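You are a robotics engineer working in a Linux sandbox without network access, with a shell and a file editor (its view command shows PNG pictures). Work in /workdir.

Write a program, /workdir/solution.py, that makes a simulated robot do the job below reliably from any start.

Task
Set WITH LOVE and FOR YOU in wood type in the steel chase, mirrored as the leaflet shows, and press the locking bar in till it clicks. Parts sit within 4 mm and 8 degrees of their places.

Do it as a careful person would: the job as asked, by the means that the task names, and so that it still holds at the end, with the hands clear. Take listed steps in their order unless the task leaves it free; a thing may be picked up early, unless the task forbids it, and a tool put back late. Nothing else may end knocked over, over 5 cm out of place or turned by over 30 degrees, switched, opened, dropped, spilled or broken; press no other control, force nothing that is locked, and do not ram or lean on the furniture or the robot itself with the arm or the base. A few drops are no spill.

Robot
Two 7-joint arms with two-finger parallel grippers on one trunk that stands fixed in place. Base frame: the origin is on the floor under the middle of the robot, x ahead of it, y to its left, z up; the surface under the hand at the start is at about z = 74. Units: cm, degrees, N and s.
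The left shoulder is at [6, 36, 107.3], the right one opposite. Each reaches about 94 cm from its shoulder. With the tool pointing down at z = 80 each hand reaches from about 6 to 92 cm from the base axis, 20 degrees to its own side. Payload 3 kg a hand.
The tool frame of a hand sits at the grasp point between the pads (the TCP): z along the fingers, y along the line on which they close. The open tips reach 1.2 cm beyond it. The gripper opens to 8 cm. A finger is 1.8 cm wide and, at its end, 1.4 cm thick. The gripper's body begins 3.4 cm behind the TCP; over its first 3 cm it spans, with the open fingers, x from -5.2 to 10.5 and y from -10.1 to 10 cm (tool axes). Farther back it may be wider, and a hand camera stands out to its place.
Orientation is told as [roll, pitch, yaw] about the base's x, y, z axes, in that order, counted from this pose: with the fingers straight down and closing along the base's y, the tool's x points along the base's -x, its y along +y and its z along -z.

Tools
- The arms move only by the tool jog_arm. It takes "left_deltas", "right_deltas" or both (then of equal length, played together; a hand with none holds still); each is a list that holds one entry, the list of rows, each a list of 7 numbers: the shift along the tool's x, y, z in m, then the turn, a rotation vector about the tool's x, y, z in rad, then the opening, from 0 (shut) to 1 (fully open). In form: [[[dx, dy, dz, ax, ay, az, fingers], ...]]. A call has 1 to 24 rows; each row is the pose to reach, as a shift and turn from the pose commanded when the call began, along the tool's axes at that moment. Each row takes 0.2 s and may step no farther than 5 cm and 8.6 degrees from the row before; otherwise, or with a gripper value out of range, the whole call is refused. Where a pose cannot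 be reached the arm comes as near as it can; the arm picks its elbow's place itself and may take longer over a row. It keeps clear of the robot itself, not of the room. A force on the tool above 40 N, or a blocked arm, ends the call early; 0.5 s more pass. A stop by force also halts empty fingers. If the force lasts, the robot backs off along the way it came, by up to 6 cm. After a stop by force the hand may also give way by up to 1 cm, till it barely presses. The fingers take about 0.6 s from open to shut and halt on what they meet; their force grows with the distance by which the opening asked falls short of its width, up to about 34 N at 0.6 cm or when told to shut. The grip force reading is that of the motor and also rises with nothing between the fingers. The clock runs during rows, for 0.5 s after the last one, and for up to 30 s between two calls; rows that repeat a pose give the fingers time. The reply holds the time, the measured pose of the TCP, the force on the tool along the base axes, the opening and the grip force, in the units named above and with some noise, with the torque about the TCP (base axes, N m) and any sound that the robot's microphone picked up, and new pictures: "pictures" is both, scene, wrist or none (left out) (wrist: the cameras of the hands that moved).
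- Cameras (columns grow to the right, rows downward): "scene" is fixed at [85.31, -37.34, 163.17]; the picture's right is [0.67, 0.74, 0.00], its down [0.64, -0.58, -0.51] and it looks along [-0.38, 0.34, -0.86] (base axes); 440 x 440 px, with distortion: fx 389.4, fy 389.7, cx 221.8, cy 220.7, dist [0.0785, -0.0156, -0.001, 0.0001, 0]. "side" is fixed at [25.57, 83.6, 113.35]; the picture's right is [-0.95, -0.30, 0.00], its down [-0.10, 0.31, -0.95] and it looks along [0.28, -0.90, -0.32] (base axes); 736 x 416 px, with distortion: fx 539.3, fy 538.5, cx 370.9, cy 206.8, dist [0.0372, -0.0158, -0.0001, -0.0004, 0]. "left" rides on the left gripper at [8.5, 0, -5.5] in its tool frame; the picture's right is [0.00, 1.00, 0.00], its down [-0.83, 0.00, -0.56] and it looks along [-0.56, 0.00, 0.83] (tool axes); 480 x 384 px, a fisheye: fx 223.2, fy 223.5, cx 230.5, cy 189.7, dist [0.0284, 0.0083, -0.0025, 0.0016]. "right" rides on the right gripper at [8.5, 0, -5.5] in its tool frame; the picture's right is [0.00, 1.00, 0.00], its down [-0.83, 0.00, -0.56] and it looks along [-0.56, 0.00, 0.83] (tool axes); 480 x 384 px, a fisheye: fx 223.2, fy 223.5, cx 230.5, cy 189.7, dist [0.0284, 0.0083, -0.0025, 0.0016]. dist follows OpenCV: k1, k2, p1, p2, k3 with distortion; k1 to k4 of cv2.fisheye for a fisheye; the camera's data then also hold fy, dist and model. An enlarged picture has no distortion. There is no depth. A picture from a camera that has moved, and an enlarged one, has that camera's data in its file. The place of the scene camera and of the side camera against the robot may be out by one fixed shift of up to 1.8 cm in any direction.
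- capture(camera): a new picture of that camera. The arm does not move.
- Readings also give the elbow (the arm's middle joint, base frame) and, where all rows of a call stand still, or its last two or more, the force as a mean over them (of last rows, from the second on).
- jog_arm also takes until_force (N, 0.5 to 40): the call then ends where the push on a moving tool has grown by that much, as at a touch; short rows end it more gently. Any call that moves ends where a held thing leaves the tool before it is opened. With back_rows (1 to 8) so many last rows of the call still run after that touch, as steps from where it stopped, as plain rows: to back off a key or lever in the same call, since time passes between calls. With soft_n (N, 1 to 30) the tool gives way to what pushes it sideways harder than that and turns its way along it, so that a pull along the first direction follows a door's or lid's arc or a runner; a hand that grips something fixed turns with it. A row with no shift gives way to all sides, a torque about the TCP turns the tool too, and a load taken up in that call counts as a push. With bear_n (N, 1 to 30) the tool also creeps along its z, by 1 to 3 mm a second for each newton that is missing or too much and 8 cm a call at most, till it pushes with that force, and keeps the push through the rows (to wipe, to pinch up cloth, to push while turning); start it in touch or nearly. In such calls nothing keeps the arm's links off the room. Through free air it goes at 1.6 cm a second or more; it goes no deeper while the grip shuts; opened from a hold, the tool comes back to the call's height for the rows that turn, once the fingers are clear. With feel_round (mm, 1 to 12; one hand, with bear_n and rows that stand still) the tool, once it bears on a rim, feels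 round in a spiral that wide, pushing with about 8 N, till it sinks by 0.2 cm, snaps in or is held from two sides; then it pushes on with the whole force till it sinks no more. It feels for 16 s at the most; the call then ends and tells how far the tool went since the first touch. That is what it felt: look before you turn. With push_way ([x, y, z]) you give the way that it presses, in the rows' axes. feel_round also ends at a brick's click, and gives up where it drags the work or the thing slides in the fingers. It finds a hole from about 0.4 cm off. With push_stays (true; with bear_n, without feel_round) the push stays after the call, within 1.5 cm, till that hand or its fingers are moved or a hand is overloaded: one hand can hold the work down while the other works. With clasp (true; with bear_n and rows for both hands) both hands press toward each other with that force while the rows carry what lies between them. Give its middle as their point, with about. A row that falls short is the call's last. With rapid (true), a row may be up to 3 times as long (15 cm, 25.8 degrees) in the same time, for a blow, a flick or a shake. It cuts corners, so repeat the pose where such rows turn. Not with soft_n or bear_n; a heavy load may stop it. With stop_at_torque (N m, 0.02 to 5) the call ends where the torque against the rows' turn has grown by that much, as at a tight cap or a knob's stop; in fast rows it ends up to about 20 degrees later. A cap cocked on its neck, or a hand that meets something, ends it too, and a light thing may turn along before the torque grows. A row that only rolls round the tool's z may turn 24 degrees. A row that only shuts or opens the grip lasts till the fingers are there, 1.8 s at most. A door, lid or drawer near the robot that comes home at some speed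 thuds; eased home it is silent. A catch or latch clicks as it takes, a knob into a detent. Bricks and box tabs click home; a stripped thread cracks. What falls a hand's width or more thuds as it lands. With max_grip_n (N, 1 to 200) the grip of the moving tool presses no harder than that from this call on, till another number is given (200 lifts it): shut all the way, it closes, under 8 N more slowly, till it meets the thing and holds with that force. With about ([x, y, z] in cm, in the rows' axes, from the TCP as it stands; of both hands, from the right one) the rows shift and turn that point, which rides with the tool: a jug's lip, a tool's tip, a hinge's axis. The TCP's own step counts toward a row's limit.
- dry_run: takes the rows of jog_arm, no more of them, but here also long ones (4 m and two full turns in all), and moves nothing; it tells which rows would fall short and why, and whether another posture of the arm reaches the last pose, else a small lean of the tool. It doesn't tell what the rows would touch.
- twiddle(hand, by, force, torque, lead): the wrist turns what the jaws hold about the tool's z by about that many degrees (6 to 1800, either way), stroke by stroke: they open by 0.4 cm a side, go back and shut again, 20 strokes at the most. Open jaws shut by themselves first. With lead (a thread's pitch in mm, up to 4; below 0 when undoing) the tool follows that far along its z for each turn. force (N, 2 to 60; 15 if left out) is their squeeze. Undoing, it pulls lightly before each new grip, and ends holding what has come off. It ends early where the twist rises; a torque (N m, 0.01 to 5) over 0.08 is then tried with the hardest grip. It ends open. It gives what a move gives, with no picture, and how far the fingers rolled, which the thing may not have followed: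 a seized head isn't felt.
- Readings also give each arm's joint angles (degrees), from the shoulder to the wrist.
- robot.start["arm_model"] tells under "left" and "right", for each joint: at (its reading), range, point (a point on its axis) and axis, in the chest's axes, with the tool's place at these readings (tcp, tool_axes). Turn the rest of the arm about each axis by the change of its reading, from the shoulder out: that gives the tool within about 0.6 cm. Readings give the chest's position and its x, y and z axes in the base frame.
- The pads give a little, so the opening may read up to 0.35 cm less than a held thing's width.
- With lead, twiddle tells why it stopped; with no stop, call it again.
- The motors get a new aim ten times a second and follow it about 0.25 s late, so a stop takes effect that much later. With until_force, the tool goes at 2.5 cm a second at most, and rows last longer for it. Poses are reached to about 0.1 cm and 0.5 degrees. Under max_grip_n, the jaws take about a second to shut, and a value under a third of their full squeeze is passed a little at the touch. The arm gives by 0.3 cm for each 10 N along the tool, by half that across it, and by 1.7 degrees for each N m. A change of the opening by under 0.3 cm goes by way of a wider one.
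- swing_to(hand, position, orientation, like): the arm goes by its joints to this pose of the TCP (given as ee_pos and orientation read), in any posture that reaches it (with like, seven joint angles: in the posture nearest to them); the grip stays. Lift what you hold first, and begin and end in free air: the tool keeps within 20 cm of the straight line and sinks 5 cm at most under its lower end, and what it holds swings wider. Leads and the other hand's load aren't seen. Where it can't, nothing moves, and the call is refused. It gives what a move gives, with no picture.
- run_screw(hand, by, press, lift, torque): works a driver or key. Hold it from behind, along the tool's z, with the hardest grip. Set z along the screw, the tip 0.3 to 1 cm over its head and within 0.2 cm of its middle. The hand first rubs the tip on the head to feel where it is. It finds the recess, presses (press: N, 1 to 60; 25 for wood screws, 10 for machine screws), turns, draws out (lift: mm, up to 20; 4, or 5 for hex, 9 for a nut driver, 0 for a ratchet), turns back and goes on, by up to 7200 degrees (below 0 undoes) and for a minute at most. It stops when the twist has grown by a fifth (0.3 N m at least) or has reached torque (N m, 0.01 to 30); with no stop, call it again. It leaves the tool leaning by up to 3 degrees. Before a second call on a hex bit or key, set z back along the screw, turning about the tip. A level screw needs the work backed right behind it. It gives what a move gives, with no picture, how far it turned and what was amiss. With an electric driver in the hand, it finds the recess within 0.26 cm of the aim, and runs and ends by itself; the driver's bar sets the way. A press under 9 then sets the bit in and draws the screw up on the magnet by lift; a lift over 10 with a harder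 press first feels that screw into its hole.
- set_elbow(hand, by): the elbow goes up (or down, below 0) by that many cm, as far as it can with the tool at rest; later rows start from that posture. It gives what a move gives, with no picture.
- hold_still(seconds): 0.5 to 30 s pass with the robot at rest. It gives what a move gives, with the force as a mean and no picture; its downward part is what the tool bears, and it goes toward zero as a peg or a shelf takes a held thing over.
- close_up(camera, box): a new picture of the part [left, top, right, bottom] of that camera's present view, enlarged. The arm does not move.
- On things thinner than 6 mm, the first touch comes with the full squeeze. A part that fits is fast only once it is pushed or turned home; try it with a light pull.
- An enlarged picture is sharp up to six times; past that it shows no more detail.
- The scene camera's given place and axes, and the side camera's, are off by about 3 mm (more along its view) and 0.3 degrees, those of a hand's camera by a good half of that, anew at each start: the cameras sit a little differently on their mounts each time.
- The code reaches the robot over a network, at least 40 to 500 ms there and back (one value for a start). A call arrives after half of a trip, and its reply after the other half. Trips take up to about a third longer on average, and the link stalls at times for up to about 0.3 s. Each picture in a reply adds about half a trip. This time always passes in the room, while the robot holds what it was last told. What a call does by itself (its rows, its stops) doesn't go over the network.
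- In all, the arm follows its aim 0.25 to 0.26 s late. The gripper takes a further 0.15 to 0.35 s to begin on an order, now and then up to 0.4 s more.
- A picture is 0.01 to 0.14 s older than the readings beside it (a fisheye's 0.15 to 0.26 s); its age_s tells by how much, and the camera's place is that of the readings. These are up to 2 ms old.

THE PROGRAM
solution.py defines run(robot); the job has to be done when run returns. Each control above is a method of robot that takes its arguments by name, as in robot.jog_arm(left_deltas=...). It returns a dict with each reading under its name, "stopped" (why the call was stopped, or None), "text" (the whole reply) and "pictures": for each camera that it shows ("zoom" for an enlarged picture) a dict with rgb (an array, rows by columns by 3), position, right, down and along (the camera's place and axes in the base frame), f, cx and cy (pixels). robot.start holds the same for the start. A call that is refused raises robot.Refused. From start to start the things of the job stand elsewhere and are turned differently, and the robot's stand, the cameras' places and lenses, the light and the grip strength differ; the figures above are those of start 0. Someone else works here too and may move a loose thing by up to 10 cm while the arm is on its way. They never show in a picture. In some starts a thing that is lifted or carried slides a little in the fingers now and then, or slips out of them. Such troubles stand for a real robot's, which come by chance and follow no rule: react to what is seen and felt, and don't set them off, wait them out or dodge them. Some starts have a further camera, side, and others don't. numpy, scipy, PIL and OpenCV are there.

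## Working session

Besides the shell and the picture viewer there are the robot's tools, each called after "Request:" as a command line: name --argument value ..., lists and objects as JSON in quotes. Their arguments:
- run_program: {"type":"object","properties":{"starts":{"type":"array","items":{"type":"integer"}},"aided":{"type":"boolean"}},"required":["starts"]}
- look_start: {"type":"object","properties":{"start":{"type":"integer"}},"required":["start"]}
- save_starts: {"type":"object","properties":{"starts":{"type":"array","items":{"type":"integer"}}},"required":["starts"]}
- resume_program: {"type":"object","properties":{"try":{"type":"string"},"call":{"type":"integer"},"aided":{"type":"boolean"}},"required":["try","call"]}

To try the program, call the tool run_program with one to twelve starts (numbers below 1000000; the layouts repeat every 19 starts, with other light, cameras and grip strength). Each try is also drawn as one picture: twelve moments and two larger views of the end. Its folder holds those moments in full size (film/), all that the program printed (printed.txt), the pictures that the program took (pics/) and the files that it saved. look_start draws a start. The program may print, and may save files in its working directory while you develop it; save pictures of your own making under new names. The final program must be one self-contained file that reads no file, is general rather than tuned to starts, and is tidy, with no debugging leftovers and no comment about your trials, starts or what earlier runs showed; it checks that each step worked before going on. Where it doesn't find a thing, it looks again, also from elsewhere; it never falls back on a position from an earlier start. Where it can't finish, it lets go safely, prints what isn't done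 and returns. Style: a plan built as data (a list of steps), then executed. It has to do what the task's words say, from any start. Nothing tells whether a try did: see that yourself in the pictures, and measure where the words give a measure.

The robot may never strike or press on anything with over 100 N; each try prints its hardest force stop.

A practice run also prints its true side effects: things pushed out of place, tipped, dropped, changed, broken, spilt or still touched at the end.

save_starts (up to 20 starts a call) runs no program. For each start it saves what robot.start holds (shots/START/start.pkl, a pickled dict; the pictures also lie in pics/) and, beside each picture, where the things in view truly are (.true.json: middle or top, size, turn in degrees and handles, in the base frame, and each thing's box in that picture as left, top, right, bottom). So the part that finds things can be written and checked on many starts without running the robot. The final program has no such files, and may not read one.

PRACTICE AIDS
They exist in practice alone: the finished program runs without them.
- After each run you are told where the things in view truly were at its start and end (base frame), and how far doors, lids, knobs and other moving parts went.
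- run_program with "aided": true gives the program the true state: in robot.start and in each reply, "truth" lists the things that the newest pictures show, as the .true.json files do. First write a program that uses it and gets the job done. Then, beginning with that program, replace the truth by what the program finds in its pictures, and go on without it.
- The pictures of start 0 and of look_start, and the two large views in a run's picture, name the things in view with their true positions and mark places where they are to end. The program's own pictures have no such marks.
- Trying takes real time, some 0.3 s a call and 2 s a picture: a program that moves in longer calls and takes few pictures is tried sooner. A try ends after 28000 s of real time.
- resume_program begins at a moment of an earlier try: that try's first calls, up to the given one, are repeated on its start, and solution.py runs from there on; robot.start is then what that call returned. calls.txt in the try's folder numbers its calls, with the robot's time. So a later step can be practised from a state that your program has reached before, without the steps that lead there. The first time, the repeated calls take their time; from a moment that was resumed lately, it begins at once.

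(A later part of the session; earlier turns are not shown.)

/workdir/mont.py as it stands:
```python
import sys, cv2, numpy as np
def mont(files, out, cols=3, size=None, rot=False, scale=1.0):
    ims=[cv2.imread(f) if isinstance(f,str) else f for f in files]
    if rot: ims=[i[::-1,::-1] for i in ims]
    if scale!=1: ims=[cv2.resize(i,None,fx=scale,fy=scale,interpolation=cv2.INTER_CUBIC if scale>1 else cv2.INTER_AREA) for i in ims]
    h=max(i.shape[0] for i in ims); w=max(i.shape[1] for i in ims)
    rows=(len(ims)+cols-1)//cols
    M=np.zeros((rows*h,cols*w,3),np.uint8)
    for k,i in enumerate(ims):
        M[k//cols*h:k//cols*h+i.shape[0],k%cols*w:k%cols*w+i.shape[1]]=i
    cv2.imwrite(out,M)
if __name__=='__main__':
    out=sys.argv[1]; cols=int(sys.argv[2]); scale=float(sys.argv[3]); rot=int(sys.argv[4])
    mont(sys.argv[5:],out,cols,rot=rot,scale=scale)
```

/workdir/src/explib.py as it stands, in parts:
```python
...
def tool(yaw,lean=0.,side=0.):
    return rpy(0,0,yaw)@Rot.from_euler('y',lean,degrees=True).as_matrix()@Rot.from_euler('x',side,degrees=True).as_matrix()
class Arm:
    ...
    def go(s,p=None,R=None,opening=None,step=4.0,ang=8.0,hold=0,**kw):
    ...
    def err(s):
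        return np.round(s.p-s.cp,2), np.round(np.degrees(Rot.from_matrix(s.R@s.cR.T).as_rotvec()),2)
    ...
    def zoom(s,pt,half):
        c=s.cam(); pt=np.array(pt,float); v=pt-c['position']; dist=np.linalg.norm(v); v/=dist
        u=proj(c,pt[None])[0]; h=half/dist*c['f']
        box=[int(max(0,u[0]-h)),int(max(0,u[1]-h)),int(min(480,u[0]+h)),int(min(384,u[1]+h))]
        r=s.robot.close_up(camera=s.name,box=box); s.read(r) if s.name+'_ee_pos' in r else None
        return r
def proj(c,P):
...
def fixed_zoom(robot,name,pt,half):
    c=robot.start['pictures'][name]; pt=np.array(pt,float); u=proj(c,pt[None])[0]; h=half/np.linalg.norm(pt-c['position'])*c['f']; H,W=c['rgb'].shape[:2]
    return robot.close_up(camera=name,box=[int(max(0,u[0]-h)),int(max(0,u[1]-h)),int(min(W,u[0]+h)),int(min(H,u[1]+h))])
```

View /workdir/w/a.png

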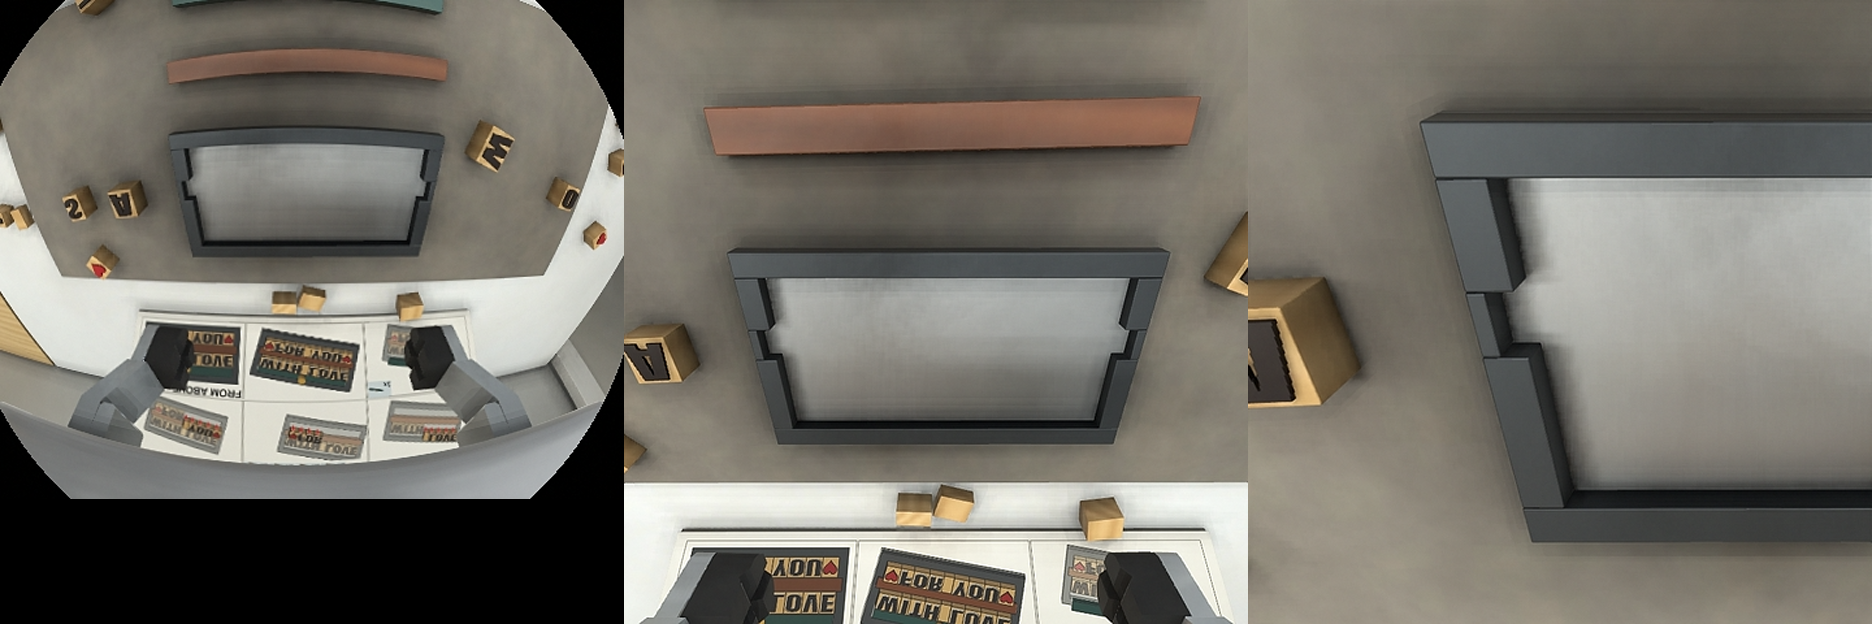

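View /workdir/w/b.png

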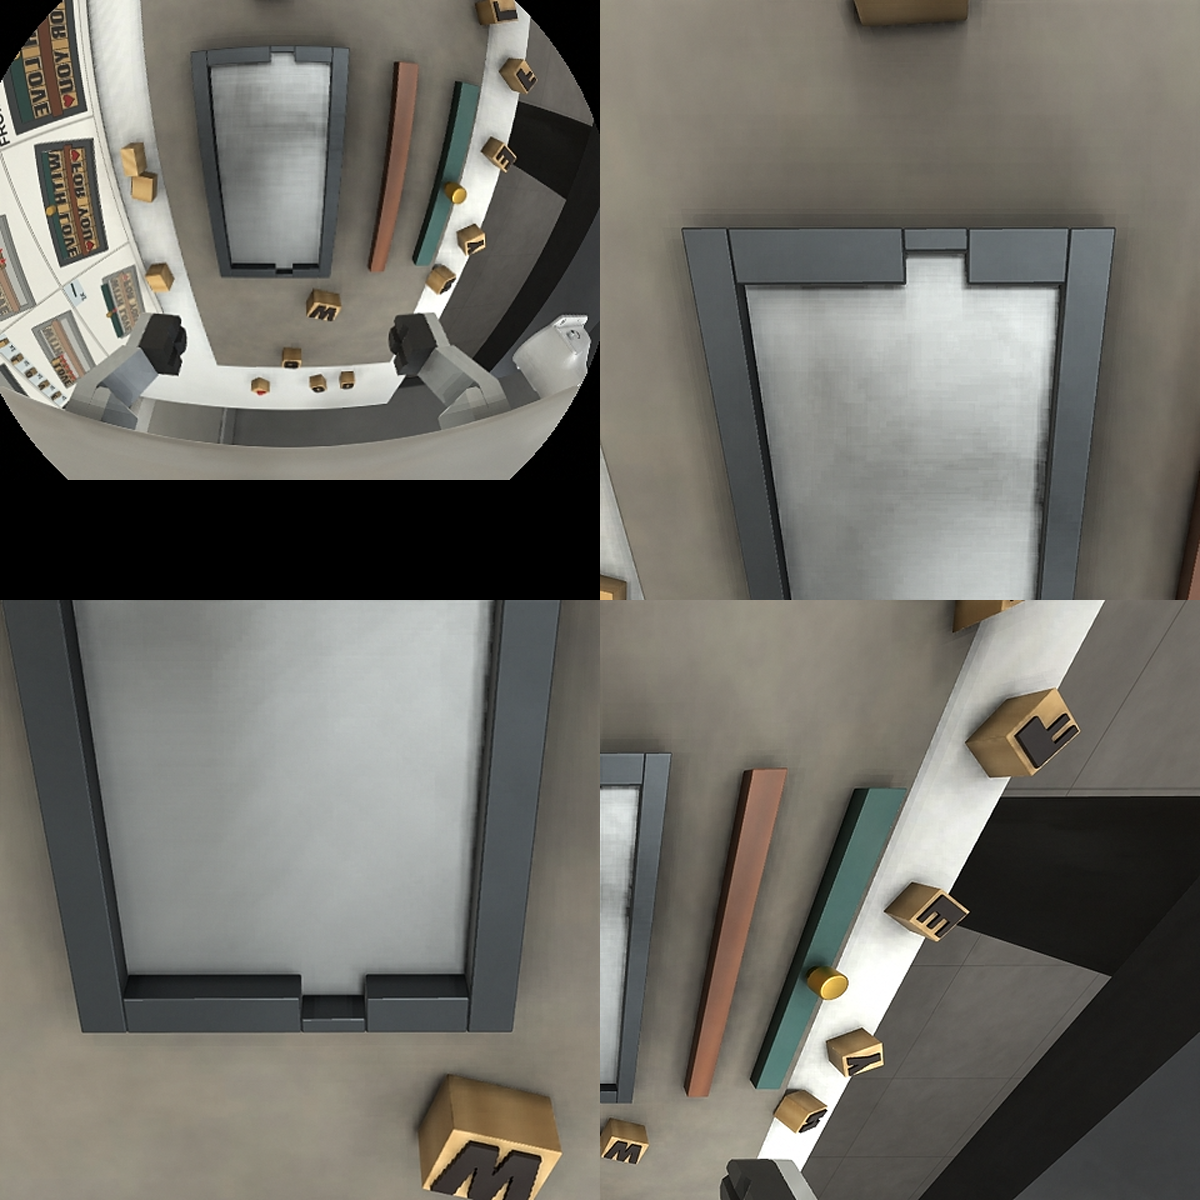

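```bash
cd /workdir; P=runs/004_start0/pics; python3 mont.py w/b.png 2 1.25 0 $P/017_zoom.png $P/018_zoom.png $P/021_zoom.png $P/022_zoom.png; cat $P/017_zoom.json $P/018_zoom.json $P/021_zoom.json $P/022_zoom.json
```

```text
{"position": [25.57, 83.6, 113.35], "right": [-0.9545, -0.2982, 0.0], "down": [-0.0964, 0.3085, -0.9463], "along": [0.2822, -0.9033, -0.3232], "f": 1203.3, "cx": 499.9, "cy": 417.7, "age_s": 0.055}{"position": [25.57, 83.6, 113.35], "right": [-0.9545, -0.2982, 0.0], "down": [-0.0964, 0.3085, -0.9463], "along": [0.2822, -0.9033, -0.3232], "f": 3250.1, "cx": 719.3, "cy": 565.1, "age_s": 0.05}{"position": [25.57, 83.6, 113.35], "right": [-0.9545, -0.2982, 0.0], "down": [-0.0964, 0.3085, -0.9463], "along": [0.2822, -0.9033, -0.3232], "f": 1203.3, "cx": 499.9, "cy": 417.7, "age_s": 0.039}{"position": [25.57, 83.6, 113.35], "right": [-0.9545, -0.2982, 0.0], "down": [-0.0964, 0.3085, -0.9463], "along": [0.2822, -0.9033, -0.3232], "f": 3250.1, "cx": 719.3, "cy": 565.1, "age_s": 0.035}
```

View /workdir/w/b.png

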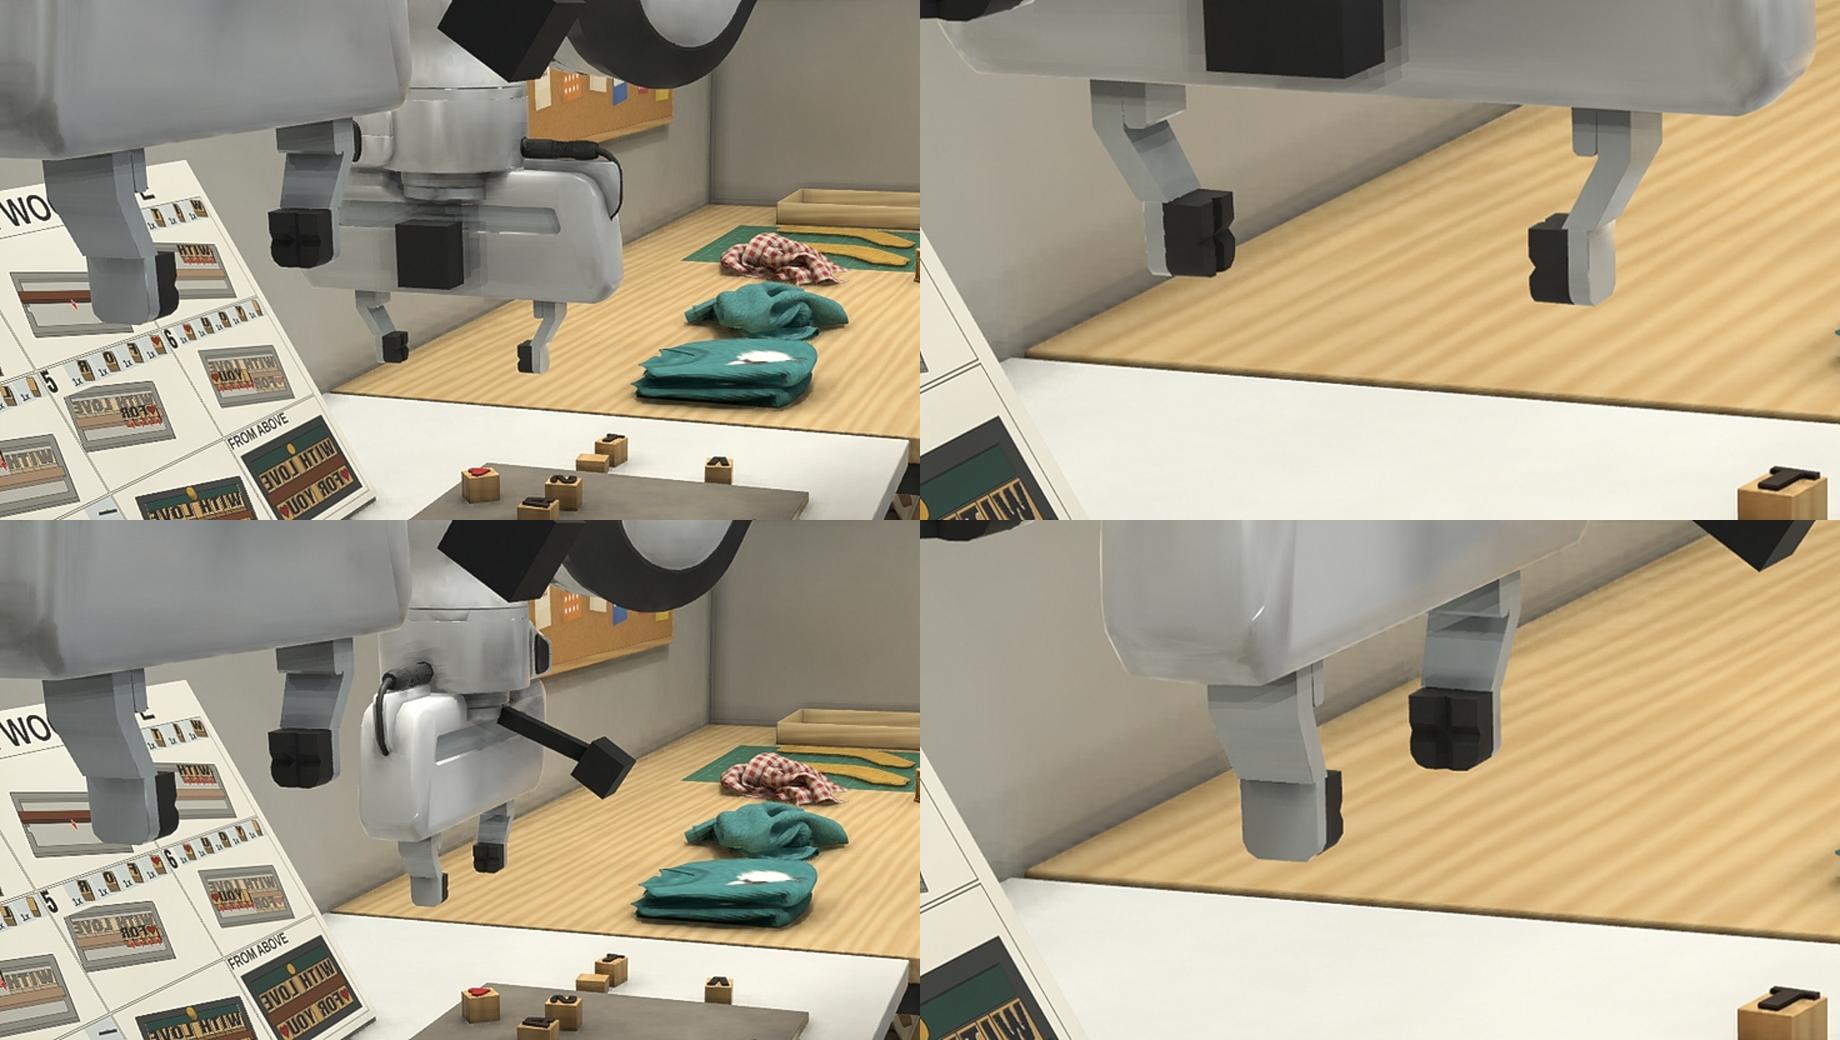

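```bash
cd /workdir; cat > dev.py <<'EOF'
import json, cv2, numpy as np, glob, sys
sys.path.insert(0,'src')
from explib import proj, rpy, tool
from mont import mont
def load(f):
    c=json.load(open(f.replace('.png','.json')))
    for k in ('position','right','down','along','dist'):
        if k in c: c[k]=np.array(c[k],float)
    c['rgb']=cv2.imread(f)[:,:,::-1].copy()
    return c
def rect(c,x0,x1,y0,y1,z,s):
    # picture as seen from robot: up=+x, left=+y
    X,Y=np.meshgrid(np.arange(x1,x0,-1/s),np.arange(y1,y0,-1/s),indexing='ij')
    uv=proj(c,np.stack([X.ravel(),Y.ravel(),np.full(X.size,z)],1)).reshape(X.shape+(2,)).astype(np.float32)
    return cv2.remap(c['rgb'],uv[...,0],uv[...,1],cv2.INTER_LINEAR)
def ray(c,u,v):
    d=c['right']*(u-c['cx'])/c['f']+c['down']*(v-c['cy'])/c.get('fy',c['f'])+c['along']; return d/np.linalg.norm(d)
def tri(obs):
    A=np.zeros((3,3));b=np.zeros(3)
    for c,u,v in obs:
        d=ray(c,u,v); M=np.eye(3)-np.outer(d,d); A+=M; b+=M@c['position']
    return np.linalg.solve(A,b)
EOF
cat > t1.py <<'EOF'
from dev import *
from scipy.optimize import least_squares
from scipy.ndimage import map_coordinates, gaussian_filter
from scipy.spatial.transform import Rotation as Rot
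P='runs/004_start0/pics/'
cs=[load(P+f'{k:03d}_zoom.png') for k in (5,6,7,13,14,25,26,32,33)]
ims=[rect(c,55,71,-13,13,76.3,25)[:,:,::-1] for c in cs]
mont(ims,'w/a.png',3)
EOF
python3 t1.py
```

```text
(no output)
```

View /workdir/w/a.png

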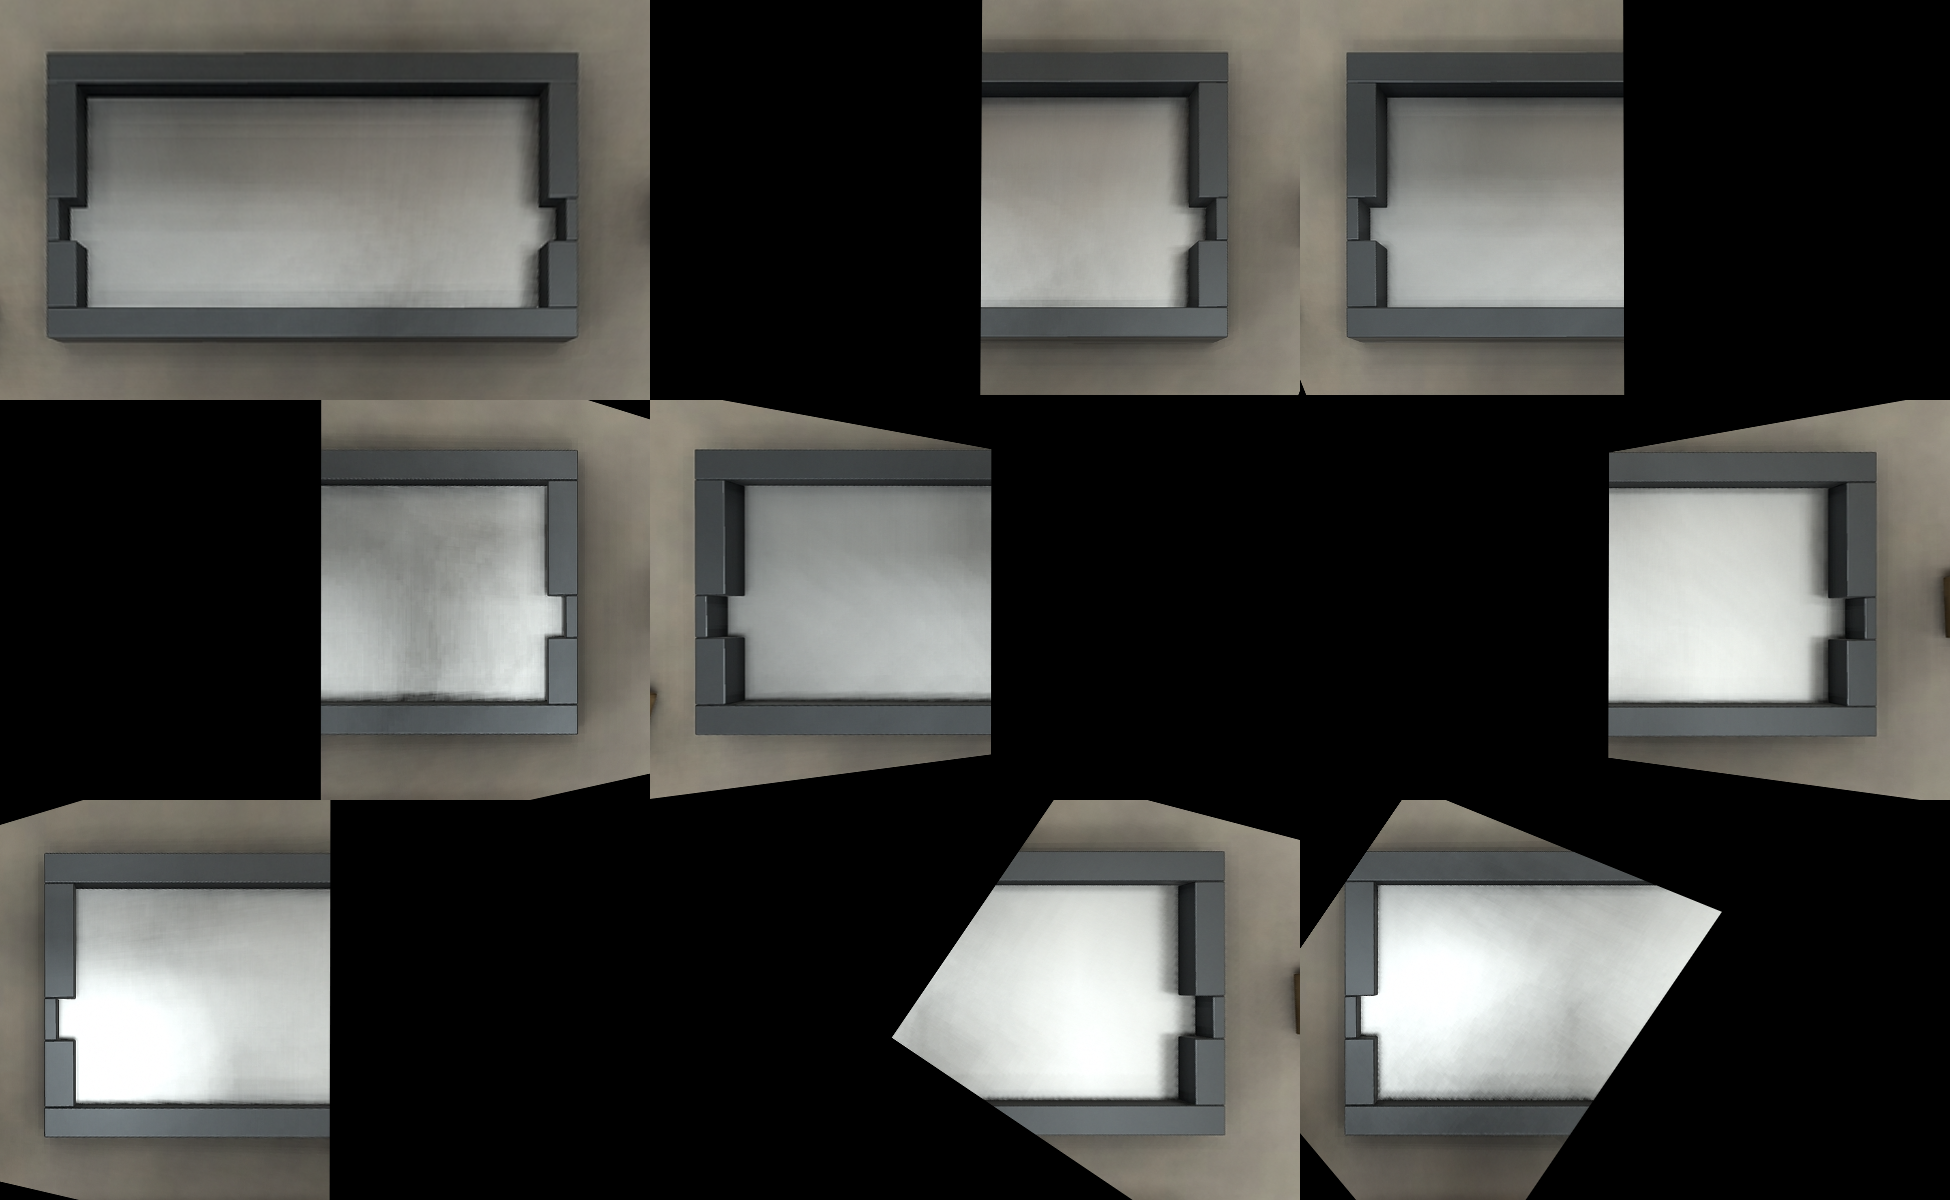

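```bash
cd /workdir; cat > t2.py <<'EOF'
from dev import *
from scipy.optimize import least_squares
from scipy.ndimage import map_coordinates, gaussian_filter
from scipy.spatial.transform import Rotation as Rot
P='runs/004_start0/pics/'
cs=[load(P+f'{k:03d}_zoom.png') for k in (5,6,7,8,13,14,15,25,26,27,32,33,34)]
for c in cs: c['g']=gaussian_filter(np.sqrt(c['rgb'].astype(float)),(0.7,0.7,0))
def adj(c,e):
    B=np.stack([c['right'],c['down'],c['along']],1); B2=B@Rot.from_rotvec(e[3:6]).as_matrix()
    d=dict(c); d['position']=c['position']+B@e[:3]; d['right'],d['down'],d['along']=B2.T; return d
names='x y yaw z hx hy w n0 n1 nd h bx by byaw bl bw bz lx ly lyaw ll lw lz'.split()
p0=np.array([63.22,0.5,0,76.3,5.68,10.62,1.2,-1.82,-0.14,0.7,1.2, 52.9,0.5,0.017,9.95,0.8,76.1, 47.2,0.5,0.0,9.3,0.95,76.1]+[0]*6,float)
def edges(p):
    x,y,yaw,z,hx,hy,w,n0,n1,nd,h,bx,by,byaw,bl,bw,bz,lx,ly,lyaw,ll,lw,lz=p[:23]
    ix,iy=hx-w,hy-w; E=[]
    # (a,b,normal of the side face that must be visible or None)
    for s in (1,-1):
        E+=[((s*hx,-hy,0),(s*hx,hy,0),None),((-hx,s*hy,0),(hx,s*hy,0),None),((s*ix,-iy,0),(s*ix,iy,0),None)]
        E+=[((-ix,s*iy,0),(n0,s*iy,0),None),((n1,s*iy,0),(ix,s*iy,0),None),((n0,s*iy,0),(n0,s*(iy+nd),0),None),((n1,s*iy,0),(n1,s*(iy+nd),0),None),((n0,s*(iy+nd),0),(n1,s*(iy+nd),0),None)]
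        E+=[((s*ix,-iy+1,-h),(s*ix,iy-1,-h),(-s,0,0)),((-ix+.8,s*iy,-h),(n0,s*iy,-h),(0,-s,0)),((n1,s*iy,-h),(ix-.8,s*iy,-h),(0,-s,0))]
    def T(E,x,y,z,yaw):
        R=Rot.from_euler('z',yaw).as_matrix(); return [(R@a+[x,y,z],R@b+[x,y,z],n) for a,b,n in E]
    out=T(E,x,y,z,yaw)
    for (x,y,yaw,l,w,z) in ((bx,by,byaw,bl,bw,bz),(lx,ly,lyaw,ll,lw,lz)):
        E=[]
        for s in (1,-1): E+=[((s*w,-l,0),(s*w,-2,0),None),((s*w,l,0),(s*w,2,0),None),((-w,s*l,0),(w,s*l,0),None)]
        out+=T(E,x,y,z,yaw)
    return out
# init lock bar from colour
c=cs[6]; im=rect(c,40,56,-13,13,76.1,25).astype(int); m=((im[...,1]>im[...,0]+12)).astype(np.uint8)
pts=cv2.findNonZero(cv2.morphologyEx(m,cv2.MORPH_OPEN,np.ones((5,5))));r=cv2.minAreaRect(pts);print(r, 56-r[0][1]/25,13-r[0][0]/25)
p0[17]=56-r[0][1]/25-0.3;p0[18]=13-r[0][0]/25; a=r[2] if abs(r[2])<45 else r[2]-90; p0[19]=-np.radians(a)
p=p0.copy()
for rng in (8,6,4,2.5,2):
    obs=[]; E=edges(p)
    for ci,c in enumerate(cs):
        ca=adj(c,p[23:])
        for ei,(a,b,n) in enumerate(E):
            if n is not None and np.dot(n,(ca['position']-a))/np.linalg.norm(ca['position']-a)<0.15: continue
            t=np.linspace(.15,.85,max(3,int(np.linalg.norm(b-a)*1.5))); Q=a+t[:,None]*(b-a); u=proj(ca,Q); d=u[-1]-u[0]; d/=np.linalg.norm(d); nn=np.array([-d[1],d[0]])
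            s=np.arange(-rng,rng+.01,.25)
            for tt,uu in zip(t,u):
                if uu.min()<10 or uu.max()>470: continue
                S=uu+s[:,None]*nn; v=np.stack([map_coordinates(c['g'][...,k],[S[:,1],S[:,0]],order=1) for k in range(3)],1)
                g=np.linalg.norm(v[4:]-v[:-4],axis=1); k=g.argmax()
                if g[k]<0.5 or k==0 or k==len(g)-1: continue
                w=np.maximum(g-0.6*g[k],0)*(abs(np.arange(len(g))-k)<7); k=(w*np.arange(len(g))).sum()/w.sum()
                obs.append((ci,ei,tt,*(uu+(s[2]+k*.25)*nn),*nn))
    O=np.array(obs); CI=O[:,0].astype(int); EI=O[:,1].astype(int)
    def res(p):
        E=edges(p); A=np.array([e[0] for e in E]);B=np.array([e[1] for e in E]); Q=A[EI]+O[:,2:3]*(B[EI]-A[EI]); r=np.zeros(len(O))
        for ci,c in enumerate(cs):
            m=CI==ci; r[m]=((proj(adj(c,p[23:]),Q[m])-O[m,3:5])*O[m,5:7]).sum(1)
        return np.r_[r,p[23:26]/0.15,p[26:]/0.003,(p[16]-76.1)/0.001]
    s=least_squares(res,p,loss='cauchy',f_scale=0.5); p=s.x
    print(rng,len(O),np.median(abs(s.fun)))
print(dict(zip(names,np.round(p,3).tolist()))); print(p[23:26],np.degrees(p[26:]))
EOF
python3 t2.py
```

```text
((310.5275573730469, 217.6822509765625), (467.628173828125, 47.827842712402344), 0.8680514693260193) 47.2927099609375 0.5788977050781252
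8 1889 0.34291918192235227
6 1804 0.2739112094527797
4 1873 0.25770584670617663
2.5 1839 0.24448286254205528
2 1762 0.22884486838985751
{'x': 63.268, 'y': 0.584, 'yaw': 0.006, 'z': 76.201, 'hx': 5.616, 'hy': 10.517, 'w': 1.156, 'n0': -1.843, 'n1': -0.11, 'nd': 0.701, 'h': 0.984, 'bx': 52.826, 'by': 0.536, 'byaw': 0.023, 'bl': 9.925, 'bw': 0.77, 'bz': 76.1, 'lx': 47.189, 'ly': 0.498, 'lyaw': -0.01, 'll': 9.236, 'lw': 1.038, 'lz': 76.002}
[-0.01280931  0.05137935  0.35451139] [ 0.28851203  0.22371848 -0.23122949]
```

```bash
cd /workdir; cat > t3.py <<'EOF'
from dev import *
ims=[]
for s,cam in ((0,'scene'),(0,'right'),(4,'scene'),(2,'scene'),(6,'scene'),(3,'scene')):
    c=load(f'shots/{s}/pics/000_{cam}.png')
    im=rect(c,10,110,-90,70,74,4)[:,:,::-1].copy()
    for x in range(10,110,10): cv2.line(im,(0,(110-x)*4),(8,(110-x)*4),(0,255,255)); cv2.putText(im,str(x),(10,(110-x)*4+4),0,.35,(0,255,255))
    for y in range(-80,70,10): cv2.line(im,((70-y)*4,0),((70-y)*4,8),(0,255,255)); cv2.putText(im,str(y),((70-y)*4-8,20),0,.35,(0,255,255))
    ims.append(im)
mont(ims,'w/a.png',3)
EOF
python3 t3.py
```

```text
(no output)
```

View /workdir/w/a.png

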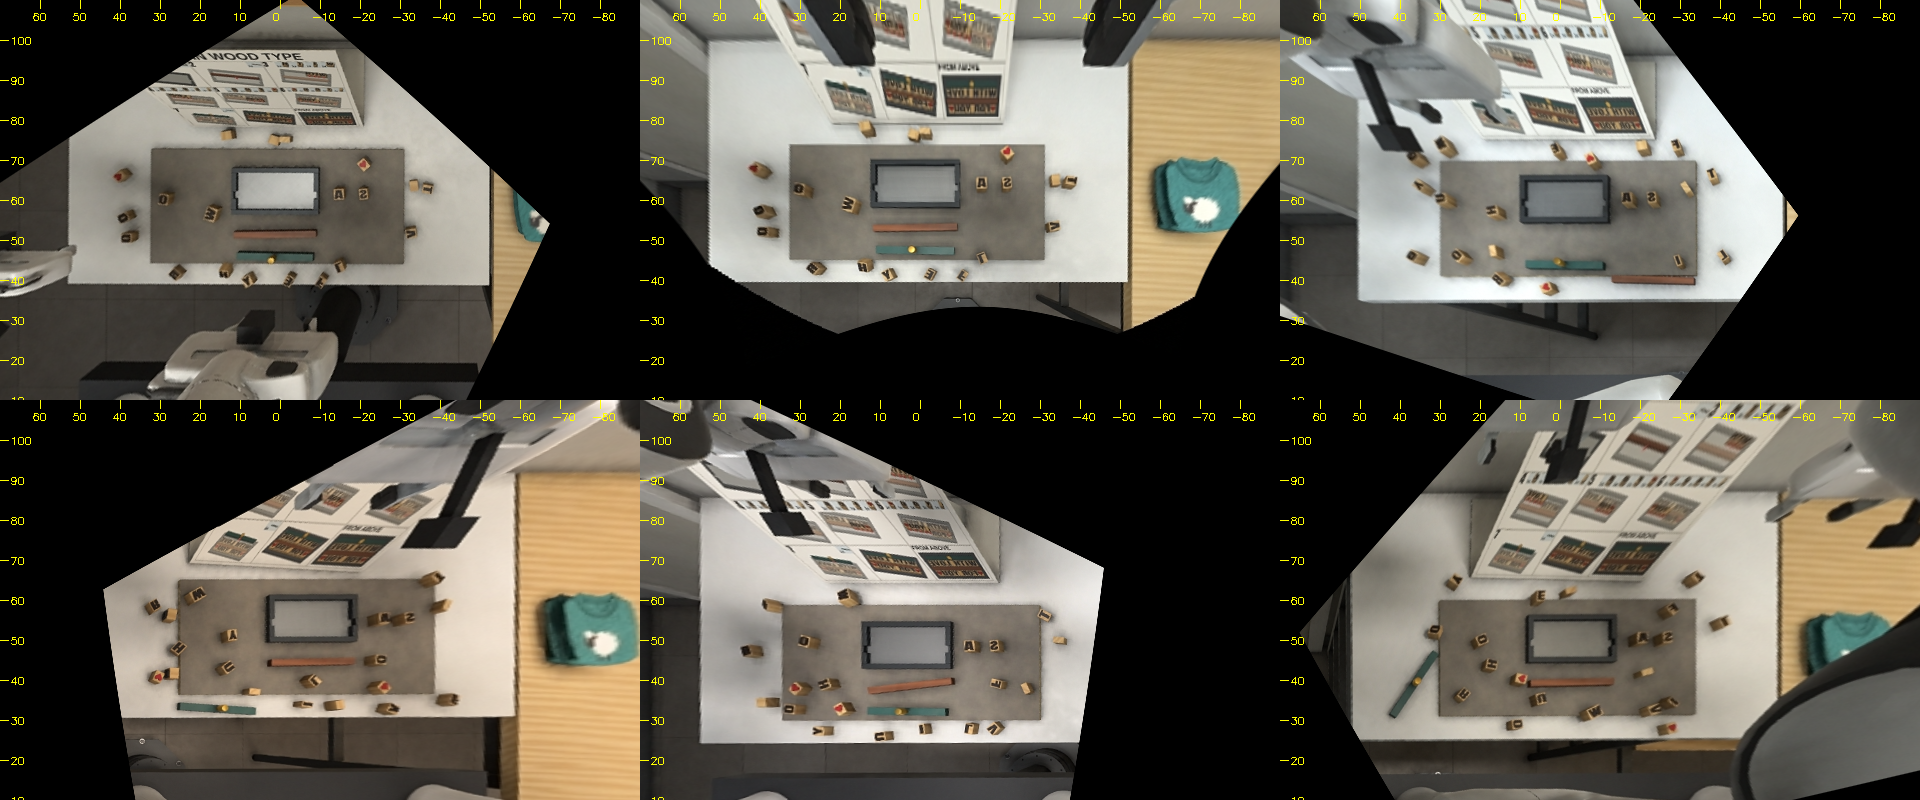

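```bash
cd /workdir; cat > src/e2.py <<'EOF'
def run(robot):
    R=Arm(robot,'right')
    def probe(yaw,lean,side=0,x=80,y=-41,z0=80):
        R.go([x,y,88],tool(yaw,lean,side),opening=2.5)
        R.go([x,y,z0])
        r=R.go([x,y,74.0],step=0.3,until_force=2.0) 
        print(yaw,lean,side,'z',round(R.p[2]-74,2),R.f,r['right_torque'],r['right_orientation'],R.q, R.w)
        if abs(lean)>=55: fixed_zoom(robot,'scene',R.p+[-5,0,3],14)
        R.go([x,y,88])
    R.go([70,-41,105],tool(0))
    probe(0,0,z0=77)
    for l in (-15,-20,-25,-30,-35): probe(0,l)
    for s in (15,20,25,30): probe(0,0,s)
    R.go([80,-41,92],tool(90))
    for l in (20,35,45,50,55,60,65): probe(180,l)
    R.go([78,-41,95],tool(180,0))
    R.go([75,-41,95],tool(90,0))
EOF
cat src/explib.py src/e2.py > solution.py
```

```text
(no output)
```

Request:
run_program --starts '[0]'

```text
start 0: the program ran to its end; ended at 142 s after 75 calls; force stops 0; side effects: none; picture: runs/005_start0/film.png
truly, at the start (base frame, cm): spacing bar middle [52.9, 0.5, 75.5], turned -89.0 degrees; letter w block middle [58.0, 15.4, 76.1], turned -18.0 degrees; letter i block middle [75.6, 1.1, 74.6], turned 73.0 degrees; letter t block middle [63.9, -36.3, 75.2], turned 170.0 degrees; letter h block middle [43.9, 12.5, 75.6], turned 82.0 degrees; space block middle [64.5, -32.9, 74.7], turned -151.0 degrees; letter l block middle [45.6, -15.3, 76.1], turned 113.0 degrees; letter o block middle [51.9, 36.2, 75.2], turned -180.0 degrees; letter v block middle [53.3, -32.3, 75.2], turned 10.0 degrees; letter e block middle [41.8, -2.9, 75.2], turned -118.0 degrees; heart block middle [69.9, -21.0, 76.1], turned -51.0 degrees; letter f block middle [41.5, -10.6, 75.2], turned 56.0 degrees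; letter o block middle [61.5, 26.7, 76.1], turned 82.0 degrees; letter r block middle [43.2, 24.6, 75.2], turned -40.0 degrees; space block middle [75.7, -1.7, 75.0], turned 177.0 degrees; letter y block middle [41.7, 7.0, 75.2], turned -62.0 degrees
truly, at the end (base frame, cm): spacing bar middle [52.9, 0.5, 75.5], turned -89.0 degrees; letter w block middle [58.0, 15.4, 76.1], turned -18.0 degrees; letter i block middle [75.6, 1.1, 74.6], turned 73.0 degrees; letter t block middle [63.9, -36.3, 75.2], turned 170.0 degrees; letter h block middle [43.9, 12.5, 75.6], turned 82.0 degrees; space block middle [64.5, -32.9, 74.7], turned -151.0 degrees; letter l block middle [45.6, -15.3, 76.1], turned 113.0 degrees; letter o block middle [51.9, 36.2, 75.2], turned -180.0 degrees; letter v block middle [53.3, -32.3, 75.2], turned 10.0 degrees; letter e block middle [41.8, -2.9, 75.2], turned -118.0 degrees; heart block middle [69.9, -21.0, 76.1], turned -51.0 degrees; letter f block middle [41.5, -10.6, 75.2], turned 56.0 degrees; letter o block middle [61.5, 26.7, 76.1], turned 82.0 degrees; letter r block middle [43.2, 24.6, 75.2], turned -40.0 degrees; space block middle [75.7, -1.7, 75.0], turned 177.0 degrees; letter y block middle [41.7, 7.0, 75.2], turned -62.0 degrees
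-0.6  0.9] [-0.01, -0.01, 0.02] [-14.8, -0.1, -0.1] [9.4, 60.7, -14.8, 73.3, -2.5, 47.3, 3.8] 2.53
STOP stopped in row 15 (right hand): the force on the tool changed by as much as was asked; the commanded pose now lies on the row's line, as far along as the tool got
0 0 20 z 2.09 [-0.3  0.1 -1.1] [0.03, -0.02, 0.01] [-20.0, 0.0, -0.1] [11.7, 61.5, -16.9, 72.6, -6.8, 48.4, 7.9] 2.53
STOP stopped in row 15 (right hand): the force on the tool changed by as much as was asked; the commanded pose now lies on the row's line, as far along as the tool got
0 0 25 z 2.26 [ 0.  -0.1  0.8] [0.0, -0.02, 0.0] [-25.0, 0.2, -0.1] [13.9, 62.4, -18.9, 71.8, -10.8, 49.9, 11.8] 2.52
STOP stopped in row 14 (right hand): the force on the tool changed by as much as was asked; the commanded pose now lies on the row's line, as far along as the tool got
0 0 30 z 2.43 [ 0.7 -0.3  0.5] [0.02, -0.02, 0.0] [-30.1, -0.1, -0.1] [16.2, 63.3, -20.9, 71.4, -14.7, 51.2, 15.7] 2.52
STOP stopped in row 17 (right hand): the force on the tool changed by as much as was asked; the commanded pose now lies on the row's line, as far along as the tool got
180 20 0 z 1.45 [0.2 0.2 0.4] [0.0, -0.01, 0.04] [0.1, 19.8, -179.7] [-21.2, 57.1, 17.8, 89.2, -34.3, 18.3, -162.9] 2.53
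STOP stopped in row 17 (right hand): the force on the tool changed by as much as was asked; the commanded pose now lies on the row's line, as far along as the tool got
180 35 0 z 1.52 [-0.6 -0.4  0.4] [0.03, -0.04, 0.03] [0.1, 35.2, 179.9] [-10.5, 56.8, 0.8, 93.9, -42.2, -7.5, -146.6] 2.53
STOP stopped in row 17 (right hand): the force on the tool changed by as much as was asked; the commanded pose now lies on the row's line, as far along as the tool got
180 45 0 z 1.49 [-1.3 -0.3  0.4] [0.02, 0.01, 0.02] [0.0, 45.0, -179.8] [2.6, 61.0, -15.9, 95.3, -33.0, -25.5, -143.5] 2.53
STOP stopped in row 18 (right hand): the force on the tool changed by as much as was asked; the commanded pose now lies on the row's line, as far along as the tool got
180 50 0 z 1.46 [ 0.6 -0.8  0.7] [-0.02, -0.02, -0.01] [-0.1, 50.0, 179.9] [7.8, 64.4, -21.5, 95.2, -26.0, -32.7, -143.6] 2.53
180 55 0 z 7.01 [-0.4  0.2  0.4] [0.0, -0.03, 0.0] [-0.1, 54.8, 180.0] [-14.1, 56.0, 11.5, 103.5, -1.2, -33.1, -191.1] 2.53
180 60 0 z 15.99 [-0.8  0.5  0. ] [0.0, 0.02, -0.02] [-0.1, 59.3, 179.9] [-19.0, 46.1, 17.8, 109.6, 1.8, -33.1, -195.7] 2.53
180 65 0 z 23.36 [-1.1  0.6 -0.2] [0.0, 0.01, 0.01] [-0.7, 64.0, 179.4] [-17.8, 38.1, 15.2, 112.7, -2.2, -33.3, -188.7] 2.53
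```

```bash
cd /workdir; grep -v STOP runs/005_start0/printed.txt
```

```text
0 0 0 z 1.23 [ 0.9  0.1 -0.4] [0.0, 0.01, -0.02] [0.0, 0.1, 0.1] [-0.3, 60.4, -4.9, 72.2, 5.8, 47.7, -6.7] 2.53
0 -15 0 z 1.41 [0.2 0.2 0.3] [-0.03, -0.03, 0.02] [0.0, -15.0, 0.1] [-1.4, 54.8, -2.7, 88.1, 7.6, 22.3, -9.4] 2.53
0 -20 0 z 1.47 [-0.4 -0.1 -0.1] [-0.01, -0.01, 0.04] [0.0, -20.0, -0.1] [-2.3, 54.3, -1.3, 91.5, 8.0, 14.3, -10.1] 2.53
0 -25 0 z 1.49 [0.  0.  0.3] [-0.02, 0.0, 0.0] [-0.1, -25.2, -0.1] [-3.6, 54.3, 0.5, 94.4, 8.3, 6.2, -11.3] 2.53
0 -30 0 z 1.52 [0.2 0.6 0.8] [0.0, 0.02, 0.0] [0.1, -30.0, -0.2] [-5.6, 54.7, 3.0, 96.6, 8.4, -1.1, -12.9] 2.53
0 -35 0 z 1.5 [-0.3  0.   0.4] [-0.01, 0.0, 0.0] [0.0, -34.9, 0.4] [-8.3, 55.9, 6.0, 97.9, 7.2, -8.4, -14.4] 2.53
0 0 15 z 1.9 [-0.3 -0.6  0.9] [-0.01, -0.01, 0.02] [-14.8, -0.1, -0.1] [9.4, 60.7, -14.8, 73.3, -2.5, 47.3, 3.8] 2.53
0 0 20 z 2.09 [-0.3  0.1 -1.1] [0.03, -0.02, 0.01] [-20.0, 0.0, -0.1] [11.7, 61.5, -16.9, 72.6, -6.8, 48.4, 7.9] 2.53
0 0 25 z 2.26 [ 0.  -0.1  0.8] [0.0, -0.02, 0.0] [-25.0, 0.2, -0.1] [13.9, 62.4, -18.9, 71.8, -10.8, 49.9, 11.8] 2.52
0 0 30 z 2.43 [ 0.7 -0.3  0.5] [0.02, -0.02, 0.0] [-30.1, -0.1, -0.1] [16.2, 63.3, -20.9, 71.4, -14.7, 51.2, 15.7] 2.52
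180 20 0 z 1.45 [0.2 0.2 0.4] [0.0, -0.01, 0.04] [0.1, 19.8, -179.7] [-21.2, 57.1, 17.8, 89.2, -34.3, 18.3, -162.9] 2.53
180 35 0 z 1.52 [-0.6 -0.4  0.4] [0.03, -0.04, 0.03] [0.1, 35.2, 179.9] [-10.5, 56.8, 0.8, 93.9, -42.2, -7.5, -146.6] 2.53
180 45 0 z 1.49 [-1.3 -0.3  0.4] [0.02, 0.01, 0.02] [0.0, 45.0, -179.8] [2.6, 61.0, -15.9, 95.3, -33.0, -25.5, -143.5] 2.53
180 50 0 z 1.46 [ 0.6 -0.8  0.7] [-0.02, -0.02, -0.01] [-0.1, 50.0, 179.9] [7.8, 64.4, -21.5, 95.2, -26.0, -32.7, -143.6] 2.53
180 55 0 z 7.01 [-0.4  0.2  0.4] [0.0, -0.03, 0.0] [-0.1, 54.8, 180.0] [-14.1, 56.0, 11.5, 103.5, -1.2, -33.1, -191.1] 2.53
180 60 0 z 15.99 [-0.8  0.5  0. ] [0.0, 0.02, -0.02] [-0.1, 59.3, 179.9] [-19.0, 46.1, 17.8, 109.6, 1.8, -33.1, -195.7] 2.53
180 65 0 z 23.36 [-1.1  0.6 -0.2] [0.0, 0.01, 0.01] [-0.7, 64.0, 179.4] [-17.8, 38.1, 15.2, 112.7, -2.2, -33.3, -188.7] 2.53
```

```bash
cd /workdir; cat > src/e3.py <<'EOF'
def run(robot):
    L=Arm(robot,'left'); R=Arm(robot,'right')
    L.go([45,48,105],tool(0))
    def rep(tag,a=R): print(tag,a.last['t'],a.p,a.last[a.name+'_orientation'],*a.err(),a.f,a.last[a.name+'_torque'],a.w,a.last[a.name+'_gripper_force'])
    for p,T,pts in (([62,-8,85],tool(0),[([63,-8,76],6)]),([62,9,85],tool(0),[([63,9,76],6)]),([50,0,88],tool(0,-15),[([50,-6,76],6),([50,6,76],6),([63,0,76],12)]),
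                    ([63,-1,84],tool(90),[([63,-9,76],6),([63,9,76],6),([48,-5,76],7)]),([63,12,84],tool(90,-20),[([63,9,76],6)]),([47,4,84],tool(90),[([47,0,76],4),([47,-8,76],4),([47,8,76],4)]),
                    ([58,-3,90],tool(170,-10),[([63,-8,76],6),([63,8,76],6),([50,0,76],12)])):
        R.go(p,T,hold=2); rep('view')
        for pt,h in pts: R.zoom(pt,h)
    R.go([52.85,0.5,84],tool(91.2),opening=3.5); rep('hover')
    R.go([52.85,0.5,76.35]); rep('down')
    R.go(hold=1); rep('still')
    r=R.go(opening=0); rep('shut'); print(r['text'])
    R.go([52.85,0.5,80]); rep('lift')
    R.go([62.28,0.53,78.5],tool(90)); rep('over')
    R.go(hold=1); rep('still')
    robot.capture(camera='right')
    R.zoom([62.3,-8.5,77],3); R.zoom([62.3,9.5,77],3); R.zoom([62.3,0.5,78],3)
    for d in ([0.05,0,0],[0.05,0,0],[-0.1,0,0],[0,0.05,0],[0,-0.05,0]):
        R.go(R.cp+d); rep('nudge')
    R.go(R.cp+[0,0,-0.4]); rep('pre')
    r=R.go([62.28,0.53,76.2],step=0.15,until_force=3); rep('touch'); print(r['text'])
    R.zoom([62.3,-8.5,76],3); R.zoom([62.3,9.5,76],3)
    R.go(opening=2.5); rep('open')
    R.go(R.cp+[0,0,6]); rep('up')
    R.zoom([62.3,-8.5,76],3); R.zoom([62.3,9.5,76],3)
EOF
cat src/explib.py src/e3.py > solution.py
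```

```text
(no output)
```

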